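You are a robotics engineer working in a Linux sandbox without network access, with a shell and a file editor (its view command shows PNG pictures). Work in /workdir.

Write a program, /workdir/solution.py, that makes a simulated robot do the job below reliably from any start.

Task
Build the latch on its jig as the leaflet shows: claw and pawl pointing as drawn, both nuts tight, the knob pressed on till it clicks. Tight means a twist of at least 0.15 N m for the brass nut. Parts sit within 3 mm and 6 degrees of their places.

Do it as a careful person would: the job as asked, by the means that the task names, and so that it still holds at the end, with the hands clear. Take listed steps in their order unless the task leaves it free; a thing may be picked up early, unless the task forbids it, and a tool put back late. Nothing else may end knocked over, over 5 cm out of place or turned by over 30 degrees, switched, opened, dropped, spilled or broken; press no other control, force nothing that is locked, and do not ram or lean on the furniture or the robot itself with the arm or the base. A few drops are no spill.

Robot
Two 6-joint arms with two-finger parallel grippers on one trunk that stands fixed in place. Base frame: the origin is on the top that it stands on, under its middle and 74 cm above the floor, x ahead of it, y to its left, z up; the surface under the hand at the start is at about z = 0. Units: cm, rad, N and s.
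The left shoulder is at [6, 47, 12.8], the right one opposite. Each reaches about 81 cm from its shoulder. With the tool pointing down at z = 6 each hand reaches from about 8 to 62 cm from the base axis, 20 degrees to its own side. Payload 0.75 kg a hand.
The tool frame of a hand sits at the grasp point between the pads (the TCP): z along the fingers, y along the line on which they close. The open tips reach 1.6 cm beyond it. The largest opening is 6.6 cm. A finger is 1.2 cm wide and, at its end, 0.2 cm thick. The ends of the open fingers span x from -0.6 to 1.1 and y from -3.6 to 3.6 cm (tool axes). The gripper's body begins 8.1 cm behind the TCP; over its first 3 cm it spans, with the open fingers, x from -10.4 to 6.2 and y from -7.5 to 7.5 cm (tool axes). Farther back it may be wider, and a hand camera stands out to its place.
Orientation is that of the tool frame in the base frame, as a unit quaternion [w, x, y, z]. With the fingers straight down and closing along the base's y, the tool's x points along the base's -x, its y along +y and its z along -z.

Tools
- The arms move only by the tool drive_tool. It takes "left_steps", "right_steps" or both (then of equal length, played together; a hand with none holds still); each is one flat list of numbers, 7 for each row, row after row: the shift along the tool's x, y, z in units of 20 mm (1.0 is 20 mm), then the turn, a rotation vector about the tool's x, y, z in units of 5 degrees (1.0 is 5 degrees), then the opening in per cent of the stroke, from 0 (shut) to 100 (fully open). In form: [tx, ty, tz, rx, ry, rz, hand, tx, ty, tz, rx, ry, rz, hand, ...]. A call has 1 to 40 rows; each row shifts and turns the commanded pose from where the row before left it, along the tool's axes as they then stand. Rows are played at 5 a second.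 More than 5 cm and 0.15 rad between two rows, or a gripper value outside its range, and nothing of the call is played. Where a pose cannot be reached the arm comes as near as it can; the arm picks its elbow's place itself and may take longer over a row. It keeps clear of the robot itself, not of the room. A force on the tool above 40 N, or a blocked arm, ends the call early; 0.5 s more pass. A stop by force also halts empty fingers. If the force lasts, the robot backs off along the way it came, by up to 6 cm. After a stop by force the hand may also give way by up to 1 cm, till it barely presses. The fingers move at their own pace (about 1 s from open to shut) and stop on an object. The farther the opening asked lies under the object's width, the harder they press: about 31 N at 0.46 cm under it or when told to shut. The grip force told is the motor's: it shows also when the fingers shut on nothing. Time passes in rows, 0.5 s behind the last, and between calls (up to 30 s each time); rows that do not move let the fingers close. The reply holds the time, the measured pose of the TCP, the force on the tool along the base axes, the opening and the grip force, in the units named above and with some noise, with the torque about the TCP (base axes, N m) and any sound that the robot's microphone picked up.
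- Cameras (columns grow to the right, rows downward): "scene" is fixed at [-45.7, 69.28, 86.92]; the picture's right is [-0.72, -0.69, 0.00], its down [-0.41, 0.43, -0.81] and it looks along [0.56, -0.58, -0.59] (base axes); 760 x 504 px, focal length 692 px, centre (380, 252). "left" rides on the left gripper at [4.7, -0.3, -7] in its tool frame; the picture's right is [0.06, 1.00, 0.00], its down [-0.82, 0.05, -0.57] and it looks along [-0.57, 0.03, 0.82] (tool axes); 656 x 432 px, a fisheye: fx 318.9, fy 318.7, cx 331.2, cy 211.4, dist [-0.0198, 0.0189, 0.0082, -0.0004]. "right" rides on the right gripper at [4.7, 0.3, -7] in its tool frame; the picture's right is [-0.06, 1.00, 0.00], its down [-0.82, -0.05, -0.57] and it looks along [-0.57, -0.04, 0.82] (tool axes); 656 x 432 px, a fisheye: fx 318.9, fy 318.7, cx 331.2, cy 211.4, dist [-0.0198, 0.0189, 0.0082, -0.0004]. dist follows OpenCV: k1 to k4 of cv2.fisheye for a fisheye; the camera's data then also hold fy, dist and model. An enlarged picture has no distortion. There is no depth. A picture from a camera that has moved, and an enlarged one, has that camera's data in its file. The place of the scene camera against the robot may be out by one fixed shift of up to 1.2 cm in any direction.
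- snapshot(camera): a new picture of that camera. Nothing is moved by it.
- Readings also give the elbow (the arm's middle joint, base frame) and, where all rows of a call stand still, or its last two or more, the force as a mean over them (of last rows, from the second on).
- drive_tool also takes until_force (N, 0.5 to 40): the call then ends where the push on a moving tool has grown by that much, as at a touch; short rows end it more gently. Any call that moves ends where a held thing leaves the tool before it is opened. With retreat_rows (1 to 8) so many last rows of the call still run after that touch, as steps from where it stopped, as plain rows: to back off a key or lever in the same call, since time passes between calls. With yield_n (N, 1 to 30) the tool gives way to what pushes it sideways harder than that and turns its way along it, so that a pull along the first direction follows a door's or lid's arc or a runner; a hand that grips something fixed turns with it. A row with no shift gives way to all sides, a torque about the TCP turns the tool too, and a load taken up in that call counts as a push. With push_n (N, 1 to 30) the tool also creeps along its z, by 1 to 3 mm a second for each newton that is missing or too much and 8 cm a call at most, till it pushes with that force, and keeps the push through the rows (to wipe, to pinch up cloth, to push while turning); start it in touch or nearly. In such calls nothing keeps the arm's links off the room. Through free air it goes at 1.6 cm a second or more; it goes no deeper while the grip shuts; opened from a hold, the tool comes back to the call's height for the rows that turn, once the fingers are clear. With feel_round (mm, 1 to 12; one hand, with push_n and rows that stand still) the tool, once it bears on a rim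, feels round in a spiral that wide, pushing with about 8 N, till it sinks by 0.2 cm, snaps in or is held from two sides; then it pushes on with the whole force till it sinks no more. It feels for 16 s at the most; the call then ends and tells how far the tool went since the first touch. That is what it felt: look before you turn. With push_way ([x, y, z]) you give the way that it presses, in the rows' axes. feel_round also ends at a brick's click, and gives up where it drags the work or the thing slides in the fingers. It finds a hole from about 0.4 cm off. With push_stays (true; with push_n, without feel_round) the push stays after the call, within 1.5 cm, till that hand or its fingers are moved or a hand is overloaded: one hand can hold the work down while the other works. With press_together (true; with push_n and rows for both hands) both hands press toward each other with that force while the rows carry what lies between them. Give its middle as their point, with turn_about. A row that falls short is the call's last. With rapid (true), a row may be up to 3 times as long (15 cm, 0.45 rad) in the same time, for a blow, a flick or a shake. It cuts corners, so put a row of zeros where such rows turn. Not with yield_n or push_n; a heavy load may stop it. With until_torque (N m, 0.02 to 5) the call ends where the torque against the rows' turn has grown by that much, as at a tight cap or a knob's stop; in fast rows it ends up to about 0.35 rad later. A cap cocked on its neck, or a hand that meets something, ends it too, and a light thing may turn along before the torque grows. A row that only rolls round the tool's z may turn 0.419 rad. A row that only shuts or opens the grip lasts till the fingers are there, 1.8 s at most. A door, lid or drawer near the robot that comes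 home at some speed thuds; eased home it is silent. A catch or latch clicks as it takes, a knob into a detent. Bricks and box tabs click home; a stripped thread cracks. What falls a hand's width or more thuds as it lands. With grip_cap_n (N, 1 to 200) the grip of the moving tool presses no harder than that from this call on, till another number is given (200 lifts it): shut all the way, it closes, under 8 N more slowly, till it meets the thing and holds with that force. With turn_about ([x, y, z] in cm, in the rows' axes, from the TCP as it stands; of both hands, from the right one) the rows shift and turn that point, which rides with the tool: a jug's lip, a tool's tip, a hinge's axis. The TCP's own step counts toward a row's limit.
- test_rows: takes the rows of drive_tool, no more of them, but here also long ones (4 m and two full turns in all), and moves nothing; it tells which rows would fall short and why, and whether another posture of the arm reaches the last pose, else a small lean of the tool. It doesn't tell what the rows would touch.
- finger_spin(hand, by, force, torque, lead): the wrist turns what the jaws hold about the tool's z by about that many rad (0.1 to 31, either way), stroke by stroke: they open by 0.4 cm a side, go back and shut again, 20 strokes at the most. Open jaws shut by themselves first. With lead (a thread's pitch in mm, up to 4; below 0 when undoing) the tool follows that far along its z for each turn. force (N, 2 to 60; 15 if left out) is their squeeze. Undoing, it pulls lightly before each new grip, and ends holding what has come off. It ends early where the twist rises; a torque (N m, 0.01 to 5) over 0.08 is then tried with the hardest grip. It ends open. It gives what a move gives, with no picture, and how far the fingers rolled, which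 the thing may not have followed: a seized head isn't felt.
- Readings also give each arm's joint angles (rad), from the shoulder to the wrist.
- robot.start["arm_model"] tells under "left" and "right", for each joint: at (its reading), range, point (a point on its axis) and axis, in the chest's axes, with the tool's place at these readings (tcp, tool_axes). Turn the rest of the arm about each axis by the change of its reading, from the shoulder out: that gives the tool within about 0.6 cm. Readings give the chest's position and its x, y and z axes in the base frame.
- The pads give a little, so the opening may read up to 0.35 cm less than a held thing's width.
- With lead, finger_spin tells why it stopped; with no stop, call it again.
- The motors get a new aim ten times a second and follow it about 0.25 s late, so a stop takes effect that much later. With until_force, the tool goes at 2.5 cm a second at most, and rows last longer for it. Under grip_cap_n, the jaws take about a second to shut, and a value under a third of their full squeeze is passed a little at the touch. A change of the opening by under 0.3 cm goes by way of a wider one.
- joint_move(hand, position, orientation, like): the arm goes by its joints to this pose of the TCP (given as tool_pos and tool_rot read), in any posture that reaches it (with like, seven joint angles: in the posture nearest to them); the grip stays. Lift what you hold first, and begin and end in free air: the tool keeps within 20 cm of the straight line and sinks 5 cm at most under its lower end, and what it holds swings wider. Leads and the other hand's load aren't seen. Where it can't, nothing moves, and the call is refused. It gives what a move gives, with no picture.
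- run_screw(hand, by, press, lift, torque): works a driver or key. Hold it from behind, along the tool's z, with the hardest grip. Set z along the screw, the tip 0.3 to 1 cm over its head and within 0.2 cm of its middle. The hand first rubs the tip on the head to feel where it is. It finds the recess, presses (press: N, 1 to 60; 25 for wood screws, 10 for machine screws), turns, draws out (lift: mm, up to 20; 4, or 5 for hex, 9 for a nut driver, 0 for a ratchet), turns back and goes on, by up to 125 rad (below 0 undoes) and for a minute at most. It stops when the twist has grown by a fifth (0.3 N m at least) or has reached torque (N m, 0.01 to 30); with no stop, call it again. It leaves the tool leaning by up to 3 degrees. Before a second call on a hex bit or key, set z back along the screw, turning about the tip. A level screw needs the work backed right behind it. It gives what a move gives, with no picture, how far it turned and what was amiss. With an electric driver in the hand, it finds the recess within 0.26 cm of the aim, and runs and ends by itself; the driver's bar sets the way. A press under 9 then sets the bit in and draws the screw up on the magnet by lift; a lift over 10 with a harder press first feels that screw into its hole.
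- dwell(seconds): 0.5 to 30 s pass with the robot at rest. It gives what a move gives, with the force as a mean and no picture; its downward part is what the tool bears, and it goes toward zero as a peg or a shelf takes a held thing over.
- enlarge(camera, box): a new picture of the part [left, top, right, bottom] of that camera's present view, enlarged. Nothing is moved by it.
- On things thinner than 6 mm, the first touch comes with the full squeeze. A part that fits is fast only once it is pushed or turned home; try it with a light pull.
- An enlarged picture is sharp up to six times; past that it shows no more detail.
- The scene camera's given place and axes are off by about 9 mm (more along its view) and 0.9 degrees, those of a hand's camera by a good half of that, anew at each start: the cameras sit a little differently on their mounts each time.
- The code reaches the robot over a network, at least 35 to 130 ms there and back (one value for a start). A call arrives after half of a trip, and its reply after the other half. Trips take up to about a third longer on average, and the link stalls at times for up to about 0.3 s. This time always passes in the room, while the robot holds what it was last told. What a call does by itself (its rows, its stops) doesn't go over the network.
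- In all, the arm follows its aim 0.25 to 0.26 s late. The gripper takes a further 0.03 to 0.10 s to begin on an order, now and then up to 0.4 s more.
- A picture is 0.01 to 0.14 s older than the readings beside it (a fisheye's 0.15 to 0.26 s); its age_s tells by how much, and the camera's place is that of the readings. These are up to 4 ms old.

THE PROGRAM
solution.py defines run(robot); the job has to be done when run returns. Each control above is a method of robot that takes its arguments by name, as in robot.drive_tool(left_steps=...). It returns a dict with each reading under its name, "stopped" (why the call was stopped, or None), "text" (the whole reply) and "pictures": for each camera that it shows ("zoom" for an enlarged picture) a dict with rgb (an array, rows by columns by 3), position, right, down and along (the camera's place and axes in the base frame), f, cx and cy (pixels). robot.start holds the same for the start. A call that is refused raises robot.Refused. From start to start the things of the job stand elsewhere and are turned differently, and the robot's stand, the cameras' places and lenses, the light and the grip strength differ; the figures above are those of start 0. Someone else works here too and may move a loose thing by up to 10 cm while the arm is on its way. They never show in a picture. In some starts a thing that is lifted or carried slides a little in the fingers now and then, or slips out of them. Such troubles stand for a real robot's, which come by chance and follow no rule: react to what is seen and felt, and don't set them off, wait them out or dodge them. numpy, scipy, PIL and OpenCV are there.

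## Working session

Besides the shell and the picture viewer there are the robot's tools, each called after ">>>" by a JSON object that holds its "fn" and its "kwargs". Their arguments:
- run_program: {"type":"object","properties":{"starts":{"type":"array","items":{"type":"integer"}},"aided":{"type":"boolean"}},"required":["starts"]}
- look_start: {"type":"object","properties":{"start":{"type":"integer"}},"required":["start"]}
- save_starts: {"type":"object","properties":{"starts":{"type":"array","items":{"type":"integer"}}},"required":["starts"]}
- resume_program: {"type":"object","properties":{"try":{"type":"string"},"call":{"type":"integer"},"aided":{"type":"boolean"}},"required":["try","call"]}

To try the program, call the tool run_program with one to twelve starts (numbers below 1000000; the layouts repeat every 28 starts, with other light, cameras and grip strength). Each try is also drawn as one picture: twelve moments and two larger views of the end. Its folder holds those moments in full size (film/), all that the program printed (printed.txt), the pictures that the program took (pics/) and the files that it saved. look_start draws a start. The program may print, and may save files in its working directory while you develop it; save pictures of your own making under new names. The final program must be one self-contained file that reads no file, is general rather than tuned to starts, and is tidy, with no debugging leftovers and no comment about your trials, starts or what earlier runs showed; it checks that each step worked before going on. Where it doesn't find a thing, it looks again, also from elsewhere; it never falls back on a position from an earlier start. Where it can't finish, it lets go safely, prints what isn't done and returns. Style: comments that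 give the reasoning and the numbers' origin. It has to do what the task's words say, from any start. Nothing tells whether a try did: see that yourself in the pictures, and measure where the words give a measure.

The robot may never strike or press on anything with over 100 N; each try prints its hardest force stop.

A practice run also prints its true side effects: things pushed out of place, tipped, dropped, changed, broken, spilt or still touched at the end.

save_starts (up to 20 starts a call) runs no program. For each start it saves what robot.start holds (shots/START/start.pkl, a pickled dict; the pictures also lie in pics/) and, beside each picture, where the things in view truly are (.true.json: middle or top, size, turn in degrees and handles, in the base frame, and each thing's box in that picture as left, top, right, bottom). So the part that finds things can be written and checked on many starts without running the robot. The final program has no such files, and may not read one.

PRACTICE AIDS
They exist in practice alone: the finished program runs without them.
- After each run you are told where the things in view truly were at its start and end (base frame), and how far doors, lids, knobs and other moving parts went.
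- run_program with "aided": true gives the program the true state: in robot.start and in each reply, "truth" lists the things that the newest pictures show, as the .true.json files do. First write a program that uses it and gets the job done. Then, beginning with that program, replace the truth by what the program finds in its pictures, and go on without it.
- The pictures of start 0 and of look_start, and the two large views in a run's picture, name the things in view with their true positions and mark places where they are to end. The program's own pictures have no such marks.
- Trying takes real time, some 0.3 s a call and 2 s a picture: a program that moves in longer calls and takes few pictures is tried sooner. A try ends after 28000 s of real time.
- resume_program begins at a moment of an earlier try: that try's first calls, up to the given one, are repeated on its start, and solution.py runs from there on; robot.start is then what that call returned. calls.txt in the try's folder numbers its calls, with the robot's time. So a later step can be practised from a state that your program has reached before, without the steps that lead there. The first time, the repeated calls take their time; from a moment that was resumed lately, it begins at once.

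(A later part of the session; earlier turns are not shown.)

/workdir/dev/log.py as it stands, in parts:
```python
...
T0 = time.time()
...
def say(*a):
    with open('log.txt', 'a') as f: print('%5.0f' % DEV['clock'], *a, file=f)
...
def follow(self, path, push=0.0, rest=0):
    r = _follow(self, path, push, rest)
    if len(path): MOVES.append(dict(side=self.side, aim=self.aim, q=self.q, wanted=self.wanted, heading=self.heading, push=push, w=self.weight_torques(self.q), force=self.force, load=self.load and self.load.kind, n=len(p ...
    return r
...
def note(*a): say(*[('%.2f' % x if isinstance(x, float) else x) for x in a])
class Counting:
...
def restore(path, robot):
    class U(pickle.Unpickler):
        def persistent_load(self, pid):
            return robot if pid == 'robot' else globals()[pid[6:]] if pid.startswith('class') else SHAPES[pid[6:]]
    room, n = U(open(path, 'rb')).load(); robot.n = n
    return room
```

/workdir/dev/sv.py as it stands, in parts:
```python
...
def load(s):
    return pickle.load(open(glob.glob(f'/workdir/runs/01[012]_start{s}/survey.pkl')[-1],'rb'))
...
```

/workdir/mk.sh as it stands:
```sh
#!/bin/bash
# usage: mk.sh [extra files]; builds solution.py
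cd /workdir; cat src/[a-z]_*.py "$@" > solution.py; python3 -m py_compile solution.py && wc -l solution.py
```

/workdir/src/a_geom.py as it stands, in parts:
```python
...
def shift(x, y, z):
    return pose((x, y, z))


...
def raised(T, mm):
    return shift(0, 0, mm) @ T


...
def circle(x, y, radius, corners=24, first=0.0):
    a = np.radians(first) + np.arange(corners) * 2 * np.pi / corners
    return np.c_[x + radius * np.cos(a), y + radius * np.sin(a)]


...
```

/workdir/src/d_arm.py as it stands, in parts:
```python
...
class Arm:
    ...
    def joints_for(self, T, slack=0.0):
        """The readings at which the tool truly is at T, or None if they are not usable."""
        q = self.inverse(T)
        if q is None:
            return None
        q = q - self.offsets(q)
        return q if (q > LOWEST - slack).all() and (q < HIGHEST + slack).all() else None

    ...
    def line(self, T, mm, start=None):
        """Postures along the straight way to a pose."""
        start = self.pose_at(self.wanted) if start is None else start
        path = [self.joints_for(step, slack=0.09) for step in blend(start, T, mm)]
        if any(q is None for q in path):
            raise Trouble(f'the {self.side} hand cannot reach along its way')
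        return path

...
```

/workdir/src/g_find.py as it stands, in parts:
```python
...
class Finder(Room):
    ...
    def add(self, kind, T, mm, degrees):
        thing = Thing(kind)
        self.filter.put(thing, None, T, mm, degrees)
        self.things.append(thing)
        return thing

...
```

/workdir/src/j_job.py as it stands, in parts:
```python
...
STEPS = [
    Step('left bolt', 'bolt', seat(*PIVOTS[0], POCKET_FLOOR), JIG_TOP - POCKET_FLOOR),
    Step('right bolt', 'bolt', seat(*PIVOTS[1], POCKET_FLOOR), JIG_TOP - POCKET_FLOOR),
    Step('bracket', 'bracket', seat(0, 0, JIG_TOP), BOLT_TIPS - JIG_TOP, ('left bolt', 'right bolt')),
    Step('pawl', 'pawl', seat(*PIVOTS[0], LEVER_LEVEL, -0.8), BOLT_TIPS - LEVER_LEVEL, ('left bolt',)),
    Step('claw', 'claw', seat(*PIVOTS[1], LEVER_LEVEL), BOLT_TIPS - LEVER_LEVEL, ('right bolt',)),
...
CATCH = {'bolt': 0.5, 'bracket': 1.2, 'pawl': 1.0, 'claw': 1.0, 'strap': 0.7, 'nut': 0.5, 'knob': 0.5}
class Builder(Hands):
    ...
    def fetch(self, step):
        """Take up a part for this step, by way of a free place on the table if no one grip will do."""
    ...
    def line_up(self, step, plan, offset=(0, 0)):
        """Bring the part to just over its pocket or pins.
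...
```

```bash
cd /workdir; python3 - <<'E'
import json,glob,collections
S=collections.defaultdict(set)
for f in glob.glob('shots/*/pics/000_*.true.json'):
    for t in json.load(open(f))['things']:
        if t['name'] in('brass nut','release knob','pivot bolt'): S[t['name']].add(json.dumps({k:v for k,v in t.items() if k in('size','tilt')})+str(t['centre'][2]))
for k,v in S.items(): print(k,v)
print(t)
E
grep -h -B1 "refound" runs/016_start{12,3,10}/log.txt | grep " v" | cut -c1-110; ls runs/018_start12/pics | tail -30 | tr '\n' ' '; cat runs/018_start12/pics/$(ls runs/018_start12/pics | tail -2 | head -1)
```

```text
pivot bolt {'{"size": [2.2, 1.9, 3.7], "tilt": 0}1.8'}
brass nut {'{"size": [2.0, 2.0, 1.6], "tilt": 0}0.8'}
release knob {'{"size": [1.8, 1.8, 2.6], "tilt": 0}1.3'}
{'name': 'leaflet', 'centre': [61.0, -4.9, 13.3], 'size': [42.0, 19.3, 26.5], 'yaw': -91.0, 'tilt': 0, 'foot_top_z': [0.0, 26.5], 'box': [57, 217, 333, 454]}
  105   v14 r bolt ok sup 0.96 shown 1.00 sur 2 [-0.23  0.19 -0.28] [-0.1  -0.29 -3.16] post 0.95
  153   v23 r bolt ok sup 0.96 shown 1.00 sur 1 [0.33 0.4  0.34] [ 0.09 -0.12 -3.64] post 0.94
  241   v39 r bracket ok sup 0.94 shown 0.77 sur 0 [ 1.01 -1.15 -0.41] [ 0.41 -0.23 -0.31] post 0.94
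  341   v52 r pawl ok sup 0.89 shown 1.00 sur 1 [ 0.62  0.26 -0.3 ] [-0.01 -0.01  1.83] post 0.87
  422   v62 r claw ok sup 0.93 shown 1.00 sur 0 [-0.06  0.71  0.37] [-0.05  0.01  1.03] post 0.91
  500   v71 r strap ok sup 0.90 shown 1.00 sur 3 [1.31 2.54 9.79] [ 2.95 -0.53 -0.05] post 0.90
  115   v14 r bolt ok sup 0.96 shown 1.00 sur 1 [-0.27  1.95  0.07] [-0.02  0.04  0.92] post 0.97
  180   v25 r bolt ok sup 0.94 shown 1.00 sur 0 [-0.26  0.52  0.03] [ 0.12  0.12 -1.35] post 0.94
  252   v38 r bracket ok sup 0.91 shown 0.73 sur 0 [ 0.76  0.59 -0.89] [-0.92  0.56  0.25] post 0.91
  317   v47 r pawl ok sup 0.77 shown 1.00 sur 1 [-0.54  1.56 -0.19] [ 0.04 -0.01 -0.19] post 0.77
  466   v54 r claw ok sup 0.93 shown 1.00 sur 0 [-0.24  0.48 -0.13] [-0.04  0.01  0.16] post 0.91
  513   v59 r claw ok sup 0.82 shown 1.00 sur 1 [-0.01  0.19  1.01] [-0.04 -0.14  0.14] post 0.82
  576   v66 r strap ok sup 0.90 shown 1.00 sur 1 [-0.18  2.17  4.69] [ 3.18 -0.4   0.22] post 0.89
  105   v13 r bolt ok sup 0.96 shown 1.00 sur 1 [ 0.79 -0.75  0.19] [-0.1  -0.22  3.24] post 0.95
  342   v56 r bolt ok sup 0.93 shown 1.00 sur 1 [-0.42  0.82  0.39] [ 0.2  -0.15 -1.77] post 0.92
  584   v93 r bracket ok sup 0.94 shown 0.79 sur 0 [ 0.29 -0.6   0.9 ] [ 0.99  0.69 -0.11] post 0.94
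  655   v100 r pawl ok sup 0.93 shown 0.87 sur 2 [ 1.22 -0.24 -1.  ] [ 0.01 -0.08  0.39] post 0.91
  737   v109 r claw ok sup 0.94 shown 1.00 sur 0 [-0.12 -0.14 -0.45] [-0.03 -0.03  0.29] post 0.94
434_zoom.json 434_zoom.png 441_zoom.json 441_zoom.png 442_zoom.json 442_zoom.png 448_zoom.json 448_zoom.png 449_zoom.json 449_zoom.png 455_zoom.json 455_zoom.png 456_zoom.json 456_zoom.png 463_zoom.json 463_zoom.png 464_zoom.json 464_zoom.png 470_zoom.json 470_zoom.png 471_zoom.json 471_zoom.png 477_zoom.json 477_zoom.png 478_zoom.json 478_zoom.png 490_zoom.json 490_zoom.png 491_zoom.json 491_zoom.png {"position": [34.37, -12.86, 13.69], "right": [-0.8872, -0.4611, -0.0196], "down": [-0.3857, 0.7176, 0.5798], "along": [-0.2533, 0.522, -0.8145], "f": 1306.3, "cx": 355.9, "cy": 491.0, "age_s": 0.178}
```

```bash
cd /workdir; grep -E "load|grip|PLAN|heights|FITTED|!|down" runs/016_start10/log.txt | cut -c1-120 | awk 'NR<=130'
```

```text
   92 PLAN left bolt right 0.98 0.11 0.03
  115 grip bolt 9.60 10.80 [ 0.75  0.34 -0.61  0.    0.   -0.  ]
  118 load bolt 9.60 [-0.19  0.47  0.05] [-0.14 -0.53 -0.96]
  121 load bolt 9.60 [ 0.14 -0.09  0.21] [ 0.3  -0.1  -0.26]
  124 load bolt 9.60 [-0.13  0.27 -0.04] [-0.02  0.02  0.05]
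  130 load bolt 6.20 [ 0.52 -0.27  0.27] [-0.17  0.12  0.34]
  133 load bolt 6.20 [ 0.53 -0.07  0.31] [-0.64 -0.2  -0.16]
  139 load bolt 6.20 [0.9  0.31 0.37] [-0.5  -0.62 -0.52]
  141 load bolt 6.20 [ 0.18 -0.19 -0.13] [-0.22  0.19 -0.46]
  147 load bolt 6.20 [ 0.88 -0.27  0.39] [-0.24 -1.12  0.2 ]
  150 load bolt 6.20 [-0.12 -0.07  0.28] [-0.85 -1.4  -0.2 ]
  156 down 2.90 [-0.54  1.6   9.42] [-1.5  1.1 16.5]
  157 load bolt 6.20 [ 0.26 -0.03  0.11] [-0.48 -1.05  0.37]
  157 heights [14.78]
  160 load bolt 6.20 [-0.86 -0.11  0.02] [-0.18 -1.86 -0.03]
  162 load bolt 6.20 [-0.24  0.1   0.26] [ 0.64 -0.4   0.08]
  168 load bolt 6.50 [0.15 0.04 0.31] [-0.2  -0.73 -0.41]
  171 load bolt 6.40 [-0.42 -0.23  0.18] [ 0.52 -0.06 -0.1 ]
  177 load bolt 6.60 [-0.11 -0.08  0.45] [ 0.4  -0.11  0.06]
  180 load bolt 6.10 [-0.08  0.12  0.16] [0.62 0.48 0.06]
  186 down 2.92 [-0.24  0.3   7.37] [ 0.5  1.4 11.6]
  187 load bolt 6.40 [-0.18 -0.48  0.11] [-0.1   0.04  0.62]
  187 heights [14.5]
  190 load bolt 6.30 [0.06 0.21 0.28] [ 0.88 -0.46  0.11]
  193 load bolt 6.30 [0.01 0.   0.59] [ 0.05 -0.79 -0.02]
  199 load bolt 6.30 [-0.65 -0.12  0.03] [ 0.16 -0.95 -0.6 ]
  202 load bolt 6.30 [-0.25  0.23  0.39] [-0.07 -0.21 -0.5 ]
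  208 load bolt 6.30 [-0.72 -0.15  0.07] [ 0.7  -0.94  0.22]
  210 load bolt 6.30 [-0.35  0.22  0.07] [-0.83 -0.46  0.04]
  216 load bolt 6.30 [-0.29  0.2   0.25] [ 0.21 -0.15  0.19]
  219 load bolt 6.30 [ 0.48 -0.42  0.1 ] [-0.3  -0.32 -0.09]
  239 down 2.92 [-0.07  0.05  4.34] [ 3.1  0.5 12.4]
  240 load bolt 6.30 [-0.32  0.24  0.22] [ 0.56 -0.41  0.13]
  240 heights [7.6]
  244 load bolt 6.30 [-0.5   0.08  0.19] [-0.67 -1.03 -0.71]
  248 load bolt 6.30 [0.01 0.2  0.43] [-0.19 -0.11  0.21]
  256 load bolt 6.30 [-0.32  0.17  1.24] [0.21 0.68 0.47]
  260 load bolt 6.30 [-0.8  -0.29  0.61] [0.44 0.5  0.1 ]
  267 load bolt 6.30 [0.22 0.27 0.37] [0.12 0.35 0.17]
  271 load bolt 6.30 [-0.16 -0.13  0.24] [-0.11  0.06 -0.09]
  279 load bolt 6.30 [-0.08 -0.02  0.91] [0.18 0.26 0.66]
  282 load bolt 6.30 [-0.47 -0.15  0.64] [ 0.02 -0.02  0.41]
  290 down 2.93 [0.98 0.38 6.85] [ 0.7 -0.8  8.2]
  292 load bolt 6.30 [ 0.08 -0.15  0.44] [ 0.75 -0.05  0.28]
  292 heights [11.72]
  295 load bolt 6.30 [-0.43 -0.11  0.04] [-0.72  0.1  -0.27]
  299 load bolt 6.30 [-0.09 -0.01  0.38] [ 0.54 -0.16 -0.18]
  306 load bolt 6.30 [0.   0.15 0.03] [ 0.29 -0.1   0.06]
  310 load bolt 6.30 [0.11 0.18 0.25] [ 0.2   0.01 -0.01]
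  318 down 2.93 [0.74 0.81 1.4 ] [2.1 2.4 2. ]
  320 down 0.00 [0.5  0.67 1.17] [0.3 0.1 3.5]
  321 load bolt 6.30 [-0.04 -0.02  0.09] [-0.3   0.01 -0.66]
  321 heights [1.12]
  326 FITTED left bolt True [-0.63  0.18  0.01  0.16 -0.17 -1.46]
  326 PLAN right bolt right 1.55 0.44 0.12
  356 grip bolt 9.10 10.80 [-0.3   0.03  1.19 -0.   -0.   -0.  ]
  359 load bolt 9.50 [ 0.56 -0.26 -0.23] [-0.38 -0.07  0.61]
  373 load bolt 9.50 [0.05 0.01 0.21] [-0.48  0.12  0.51]
  378 load bolt 9.50 [-0.13  0.28  0.  ] [ 0.   -0.05  0.32]
  385 down 2.89 [0.56 0.26 4.5 ] [-2.2 -3.1 11.4]
  386 load bolt 9.50 [ 0.17 -0.02  0.02] [-0.1   0.05  0.14]
  386 heights [7.11]
  392 load bolt 9.50 [0.24 0.   0.06] [-0.05 -0.21  0.12]
  395 load bolt 9.50 [-0.53 -0.04 -0.21] [-0.14  0.09  0.23]
  402 down 2.91 [1.25 2.3  4.84] [-1.5 -1.9  9.1]
  403 load bolt 9.50 [ 0.31  0.22 -0.04] [-0.04 -0.02  0.14]
  403 heights [7.74]
  408 load bolt 9.50 [ 0.02 -0.46  0.04] [ 0.06  0.08 -0.03]
  411 load bolt 9.50 [-0.14  0.29 -0.22] [ 0.6   0.05 -0.41]
  419 load bolt 9.50 [0.46 0.08 0.09] [ 0.09  0.12 -0.42]
  422 load bolt 9.50 [-0.25 -0.08  0.05] [-0.29 -0.13  0.07]
  430 load bolt 9.50 [0.03 0.32 0.08] [-0.05 -0.06 -0.03]
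  434 load bolt 9.50 [-0.21 -0.26  0.12] [0.04 0.03 0.21]
  442 load bolt 9.50 [-0.08 -0.13 -0.04] [-0.05 -0.61 -0.05]
  445 load bolt 9.50 [-0.03  0.13 -0.06] [0.11 0.42 0.2 ]
  454 down 2.94 [0.79 2.59 4.99] [-3.1 -1.7  6.6]
  456 load bolt 9.50 [-0.1  -0.1  -0.18] [-0.12  0.08 -0.01]
  456 heights [9.32]
  460 load bolt 9.50 [-0.07  0.13  0.06] [ 0.04  0.01 -0.  ]
  464 load bolt 9.50 [ 0.18 -0.24  0.21] [-0.06  0.08 -0.11]
  471 load bolt 9.50 [-0.02  0.15  0.03] [ 0.01  0.06 -0.  ]
  475 load bolt 9.50 [-0.19  0.01 -0.08] [ 0.01 -0.1   0.19]
  483 load bolt 9.50 [ 0.52 -0.23  0.08] [-0.05  0.08 -0.19]
  487 load bolt 9.50 [ 0.04  0.05 -0.06] [0.78 0.33 0.09]
  495 load bolt 9.50 [-0.16  0.36 -0.05] [-0.45 -0.41 -0.09]
  499 load bolt 9.50 [ 0.21 -0.06  0.1 ] [-0.21  0.02  0.22]
  507 down 2.97 [0.11 2.06 4.51] [-1.4 -3.1  9.6]
  509 load bolt 9.50 [-0.3  -0.02 -0.19] [ 0.09  0.03 -0.15]
  509 heights [8.22]
  514 load bolt 9.50 [-0.13 -0.18 -0.05] [-0.19  0.03 -0.13]
  517 load bolt 9.50 [0.12 0.12 0.  ] [ 0.21 -0.19 -0.03]
  525 load bolt 9.50 [0.09 0.03 0.16] [-0.08  0.09 -0.  ]
  529 load bolt 9.50 [-0.26  0.1  -0.11] [-0.12 -0.05  0.17]
  537 load bolt 9.50 [ 0.31 -0.26  0.16] [ 0.15  0.05 -0.39]
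  541 load bolt 9.50 [-0.15 -0.03  0.02] [ 0.07 -0.03  0.03]
  549 load bolt 9.50 [-0.12  0.22 -0.03] [ 0.37 -0.38  0.  ]
  553 load bolt 9.50 [ 0.04 -0.16 -0.03] [-0.44  0.45 -0.03]
  561 down 2.97 [1.21 0.62 1.83] [0.5 1.4 1.8]
  563 down 0.00 [0.91 0.86 1.93] [1.2 1.1 2.3]
  564 load bolt 9.50 [ 0.1   0.08 -0.02] [-0.11  0.13  0.14]
  564 heights [2.01]
  570 FITTED right bolt True [-0.16 -0.16 -0.1  -0.75 -0.23 -0.49]
  570 PLAN bracket right 1.53 0.11 5.95
  600 grip bracket 2.60 2.40 [-0.05 -1.94  0.35  0.    0.01 -0.  ]
  603 load bracket 2.60 [-0.57 -3.21 -0.54] [ 2.9  -1.35 -0.44]
  621 load bracket 2.60 [ 0.32 -0.13  0.12] [-0.83 -0.3   0.23]
  625 load bracket 2.60 [ 0.21 -0.07  0.01] [-0.02  0.09  0.08]
  633 down 17.10 [1.39 0.27 2.72] [0.9 1.6 0.7]
  635 down 11.40 [1.08 0.6  2.67] [1.  1.7 0.2]
  637 down 5.70 [0.78 1.07 0.41] [ 0.1  0.1 -0.2]
  638 down 0.00 [1.14 0.79 1.11] [1.3 0.5 1. ]
  640 load bracket 2.60 [-0.17 -0.2   0.08] [-0.61 -0.51 -0.04]
  640 heights [4.63 6.15]
  646 FITTED bracket True [ 0.36 -0.99  0.45 -0.22  0.26  0.82]
  646 PLAN pawl right 3.73 1.00 0.09
  669 grip pawl 21.00 20.50 [ 0.31 -0.82 -0.28 -0.    0.    0.  ]
  672 load pawl 21.00 [ 0.1  -0.72 -0.15] [-0.61 -0.06 -0.81]
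  686 load pawl 21.00 [ 0.1  -0.1  -0.01] [-0.26  0.04  0.18]
  690 load pawl 21.00 [-0.17  0.15  0.18] [-0.36 -0.52  0.06]
  698 load pawl 21.00 [ 0.23 -0.13  0.13] [-0.03  0.12  0.1 ]
  702 load pawl 21.00 [ 0.04  0.01 -0.02] [-0.08 -0.28 -0.13]
  710 down 20.22 [ 0.36 -0.46  0.58] [1.6 1.4 1.3]
  711 down 15.16 [ 0.54 -0.79  0.04] [0.3 1.2 3.3]
  713 down 10.11 [ 0.65 -0.07  1.02] [0.7 0.5 2. ]
  715 down 5.05 [ 0.24 -0.12  0.39] [0.6 0.2 1.5]
  716 down 0.00 [-0.2  -0.07  0.62] [0.8 1.8 2.3]
  718 load pawl 21.00 [-0.04  0.02 -0.04] [ 0.38 -0.04  0.07]
  718 heights [0.04]
  723 FITTED pawl True [ 1.06 -1.54  1.14 -0.46 -0.37  1.07]
  723 PLAN claw right 1.13 0.11 0.16
```

```bash
cd /workdir; grep CHECK runs/016_start{12,3,10}/log.txt; cat > dev/exp10.py <<'E'
def run(robot):
    import traceback
    b = restore('/workdir/runs/016_start10/cp_bearings.pkl', Counting(robot))
    try:
        step = STEPS[1]
        plan = b.fetch(step)
        arm, thing = plan.arm, plan.arm.load
        CATCH['bolt'] = 1.0
        for k, offset in enumerate([*circle(0, 0, 2.0, 5, 20), *circle(0, 0, 1.3, 3, 50)]):
            tool, entry = b.line_up(step, plan, offset)
            push = (3, 5)[k % 2]
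            def where(): return (arm.T @ thing.local)[:3, 3] - (shift(*-offset, 0) @ raised(tool, entry) @ thing.local)[:3, 3]
            note('OFFSET', offset, 'push', push, 'at', where())
            low = raised(tool, entry - 1.5)
            arm.follow(arm.line(low, 1), rest=0)
            arm.follow([arm.wanted], push=push, rest=1)
            note('touch', where(), arm.force)
            for r0, r1 in ((0.5, 2), (2, 3), (3, 4), (4, 5), (5, 6)):
                if where()[2] < -2.0: break
                path = [arm.joints_for(shift(r * math.cos(a), r * math.sin(a), 0) @ low, 0.09) for r, a in zip(np.linspace(r0, r1, 11)[1:], np.linspace(0, 2 * np.pi, 11)[1:])]
                arm.follow(path, push=push)
                note('turn', r1, where(), arm.force)
            arm.follow(arm.line(raised(tool, entry - 5), 2), rest=1)
            note('END', where(), arm.force, 'wall %.0f' % (time.time() - T0))
            arm.follow(arm.line(raised(tool, entry + 12), 5))
    except Exception as e:
        say(traceback.format_exc()); print(repr(e))
E
./mk.sh dev/log.py dev/exp10.py
```

```text
runs/016_start12/log.txt:   92 CHECKPOINT bearings call 33
runs/016_start12/log.txt:  144 CHECKPOINT left bolt call 80
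runs/016_start12/log.txt:  227 CHECKPOINT right bolt call 148
runs/016_start12/log.txt:  328 CHECKPOINT bracket call 203
runs/016_start12/log.txt:  411 CHECKPOINT pawl call 252
runs/016_start12/log.txt:  490 CHECKPOINT claw call 295
runs/016_start12/log.txt:  560 CHECKPOINT strap call 333
runs/016_start3/log.txt:   94 CHECKPOINT bearings call 33
runs/016_start3/log.txt:  170 CHECKPOINT left bolt call 111
runs/016_start3/log.txt:  240 CHECKPOINT right bolt call 167
runs/016_start3/log.txt:  307 CHECKPOINT bracket call 208
runs/016_start3/log.txt:  372 CHECKPOINT pawl call 243
runs/016_start3/log.txt:  564 CHECKPOINT claw call 501
runs/016_start3/log.txt:  622 CHECKPOINT strap call 530
runs/016_start10/log.txt:   92 CHECKPOINT bearings call 31
runs/016_start10/log.txt:  326 CHECKPOINT left bolt call 237
runs/016_start10/log.txt:  570 CHECKPOINT right bolt call 399
runs/016_start10/log.txt:  646 CHECKPOINT bracket call 431
runs/016_start10/log.txt:  723 CHECKPOINT pawl call 472
1772 solution.py
```

>>> {"fn": "resume_program", "kwargs": {"try": "016_start10", "call": 31, "aided": true}}

```text
start 10: the program ran to its end; ended at 346 s after 198 calls; force stops 0; side effects: lt bolt0 is still touched; picture: runs/019_start10/film.png
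truly, at the start (base frame, cm): latch bracket middle [26.9, 12.3, 2.0], turned 149.0 degrees; pivot bolt middle [11.4, -0.9, 1.8], turned -14.0 degrees; pivot bolt middle [41.4, -0.7, 1.8], turned -99.0 degrees; forked claw middle [20.2, -2.2, 0.4], turned 99.0 degrees; latch pawl middle [32.4, -22.2, 1.0], turned 22.0 degrees; cover strap middle [39.5, -36.6, 1.4], turned -72.0 degrees; brass nut middle [23.9, -17.7, 0.8], turned -100.0 degrees; brass nut middle [18.7, -12.3, 0.8], turned -25.0 degrees; release knob middle [26.3, -31.5, 1.3], turned 131.0 degrees; bracket rest middle [23.4, 17.7, 0.6], turned -99.0 degrees; strap rest middle [39.5, -36.6, 0.6], turned -72.0 degrees; leaflet middle [54.9, -15.3, 13.3], turned -87.0 degrees
truly, at the end (base frame, cm): latch bracket middle [26.9, 12.3, 2.0], turned 149.0 degrees; pivot bolt middle [32.9, -10.5, 6.0], turned 147.0 degrees; pivot bolt middle [41.4, -0.7, 1.8], turned -99.0 degrees; forked claw middle [20.2, -2.2, 0.4], turned 99.0 degrees; latch pawl middle [32.4, -22.2, 1.0], turned 22.0 degrees; cover strap middle [39.5, -36.6, 1.4], turned -72.0 degrees; brass nut middle [23.9, -17.7, 0.8], turned -100.0 degrees; brass nut middle [18.7, -12.3, 0.8], turned -25.0 degrees; release knob middle [26.3, -31.5, 1.3], turned 131.0 degrees; leaflet middle [54.9, -15.3, 13.3], turned -87.0 degrees; strap rest middle [39.5, -36.6, 0.6], turned -72.0 degrees; bracket rest middle [23.4, 17.7, 0.6], turned -99.0 degrees
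```

```bash
cd /workdir; grep -vE " v[0-9]|creep|miss" runs/019_start10/log.txt | cut -c1-200
```

```text
    0 PLAN right bolt right 0.99 0.11 0.03
  103 refound 1.66
  113 grip bolt 9.30 10.80 [ 0.71 -0.1   1.22 -0.    0.   -0.  ]
  116 load bolt 9.30 [ 0.   -0.2   0.16] [ 0.44  0.   -0.57]
  125 load bolt 9.30 [-0.05 -0.15  0.36] [ 0.49 -1.6  -0.98]
  128 load bolt 9.30 [-0.05  0.15  0.21] [ 0.19 -0.14 -0.84]
  132 OFFSET [1.88 0.68] push 3 at [1.23 0.   1.23]
  134 touch [1.95 0.19 0.47] [-3.7 -6.  13.3]
  137 turn 2 [1.98 0.11 0.34] [ -7.6 -10.1  11.6]
  140 turn 3 [ 2.28 -0.05  0.32] [-7.2 -9.5 11.3]
  142 turn 4 [3.64 0.33 0.31] [-5.6 -7.8 10.4]
  145 turn 5 [5.86 2.06 0.02] [-4.4 -6.9  8. ]
  148 turn 6 [ 0.29 -0.29 -7.58] [-7.2 -7.7  0.3]
  149 END [ 0.43  0.23 -7.21] [ 1.8  3.8 -3.3] wall 120
  152 load bolt 9.30 [ 0.16 -0.17  0.33] [-0.19 -1.1  -0.34]
  155 load bolt 9.30 [0.02 0.33 0.3 ] [ 0.22 -0.04 -0.18]
  158 OFFSET [-0.07  2.  ] push 5 at [0.35 2.84 3.55]
  161 touch [-0.15  1.84 -1.11] [ 0.3  0.  17.1]
  163 turn 2 [-0.13  1.5  -1.22] [-4.1 -4.  15.5]
  166 turn 3 [-0.02  0.54 -2.16] [-5.5 -6.4 14.7]
  167 END [ 2.25  0.16 -3.05] [-0.5 -1.2 11.2] wall 134
  170 load bolt 9.30 [ 0.71 -0.19  0.25] [-0.68 -0.71  0.03]
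  173 load bolt 9.30 [0.01 0.18 0.15] [ 0.8  -0.45 -0.09]
  176 OFFSET [-1.92  0.55] push 3 at [-2.72  0.16  1.96]
  179 touch [-1.74  1.97 -2.35] [1.3 2.1 7.8]
  180 END [-1.36  1.67 -2.36] [-0.1 -1.6  5.9] wall 149
  183 load bolt 9.30 [1.18 0.12 0.61] [ 0.29  0.42 -0.31]
  185 load bolt 9.30 [ 0.53 -0.21  0.54] [ 0.58 -0.84 -0.33]
  191 load bolt 9.30 [ 0.45 -0.15 -0.44] [ 0.04 -0.9   0.06]
  194 load bolt 9.30 [ 0.82 -0.14 -0.72] [0.79 1.21 0.31]
  200 load bolt 9.30 [ 0.35 -0.   -0.1 ] [-0.   -0.04 -0.17]
  202 load bolt 9.30 [ 0.21  0.02 -0.36] [ 0.2   1.09 -0.07]
  208 load bolt 9.30 [-0.34  0.13 -0.07] [ 0.21 -0.96 -0.91]
  211 load bolt 9.30 [ 0.18 -0.09 -0.  ] [-0.34  0.3   0.34]
  216 OFFSET [-1.12 -1.66] push 5 at [-0.16 -2.52  1.79]
  218 touch [-1.5  -1.69 -0.68] [ 0.8  0.6 12.6]
  220 turn 2 [-1.57 -1.84 -0.78] [-3.3 -3.7 12.2]
  223 turn 3 [-2.34 -2.73 -0.9 ] [-4.  -4.8 13. ]
  226 turn 4 [-2.33 -2.51 -0.96] [-4.2 -4.5 13.4]
  228 turn 5 [-2.5  -2.51 -1.23] [-5.6 -7.  14.6]
  231 turn 6 [-2.37 -2.63 -1.46] [-5.9 -7.4 14. ]
  232 END [-0.56 -1.03 -1.05] [ 5.3  7.1 -0.1] wall 219
  235 load bolt 9.30 [-0.72 -0.39 -0.4 ] [-0.97 -0.3  -0.73]
  238 load bolt 9.30 [-0.54 -0.07 -0.29] [ 0.77 -0.54  0.2 ]
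  242 OFFSET [ 1.23 -1.58] push 3 at [ 1.09 -1.2   1.79]
  245 touch [ 1.46 -0.13 -1.35] [0.1 0.  9.4]
  247 turn 2 [ 1.29 -1.73 -1.17] [-4.8 -6.7  8.1]
  250 turn 3 [ 2.11 -1.61 -1.51] [-4.  -5.4  7.9]
  252 turn 4 [ 2.41 -1.46 -1.54] [-4.8 -5.2  7. ]
  255 turn 5 [ 4.15 -0.33 -4.33] [-1.6 -1.2  1.2]
  257 END [ 4.26  0.14 -5.82] [ 5.5  8.2 -2.3] wall 246
  259 load bolt 9.30 [ 0.07  0.55 -0.38] [-0.53  2.1  -0.61]
  262 load bolt 9.30 [ 0.07  0.22 -0.18] [-0.6   1.41 -0.09]
  266 OFFSET [0.84 1.  ] push 5 at [0.31 0.52 1.62]
  268 touch [ 1.82 -0.45 -1.34] [-0.4 -1.2 12.8]
  271 turn 2 [ 1.86 -0.6  -1.23] [-1.7 -4.2 10.5]
  273 turn 3 [ 1.89 -0.55 -1.2 ] [-3.3 -4.1 12.1]
  276 turn 4 [ 1.69 -0.36 -1.13] [-4.6 -6.8 13.1]
  278 turn 5 [ 0.91  0.01 -1.01] [-4.6 -6.8 13.7]
  281 turn 6 [ 1.07  0.64 -0.99] [-5.2 -5.3 13.7]
  283 END [ 1.93  0.98 -0.47] [2.4 5.1 1.4] wall 277
  285 load bolt 9.30 [ 0.04  0.2  -0.27] [0.1  0.45 0.02]
  288 load bolt 9.30 [0.4  0.53 0.01] [-1.33  1.    0.07]
  294 load bolt 9.30 [ 0.03 -0.28 -0.19] [0.7  0.96 0.25]
  296 load bolt 9.30 [-0.    0.05  0.04] [-0.04  0.15 -0.18]
  301 OFFSET [-1.28  0.23] push 3 at [-1.17  0.25  1.06]
  303 touch [-0.64  0.39 -0.59] [ 1.9  4.7 10.7]
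  306 turn 2 [-0.3   0.02 -0.61] [-3.9 -4.4  7.2]
  309 turn 3 [-0.11 -0.16 -0.59] [-3.4 -3.5  7.7]
  311 turn 4 [ 0.13 -0.12 -0.64] [-4.  -5.8  9.6]
  314 turn 5 [ 0.05 -0.81 -0.47] [-4.6 -6.1  9.8]
  316 turn 6 [ 0.55 -0.41 -0.62] [-4.7 -7.5 10.2]
  318 END [ 1.59  0.81 -0.27] [4.2 5.9 1. ] wall 318
  321 load bolt 9.30 [ 0.08 -0.5   0.14] [-0.12  0.24 -0.01]
  324 load bolt 9.30 [ 0.18 -0.05 -0.02] [ 0.75  0.68 -0.31]
  327 OFFSET [ 0.44 -1.22] push 5 at [ 0.7  -0.68  2.29]
  330 touch [ 1.17  0.17 -1.04] [ 2.2  1.9 13.4]
  332 turn 2 [ 1.55  0.02 -1.08] [-3.4 -4.8 13.3]
  335 turn 3 [ 1.68 -0.12 -1.18] [-2.7 -4.6 12.5]
  338 turn 4 [ 1.79 -0.15 -1.18] [-4.7 -4.6 14.1]
  340 turn 5 [ 1.95 -0.03 -1.21] [-5.2 -4.4 13.7]
  343 turn 6 [ 1.69 -0.01 -1.13] [-4.4 -6.6 13.2]
  344 END [ 2.65  0.92 -0.72] [2.6 5.2 2.1] wall 345
```

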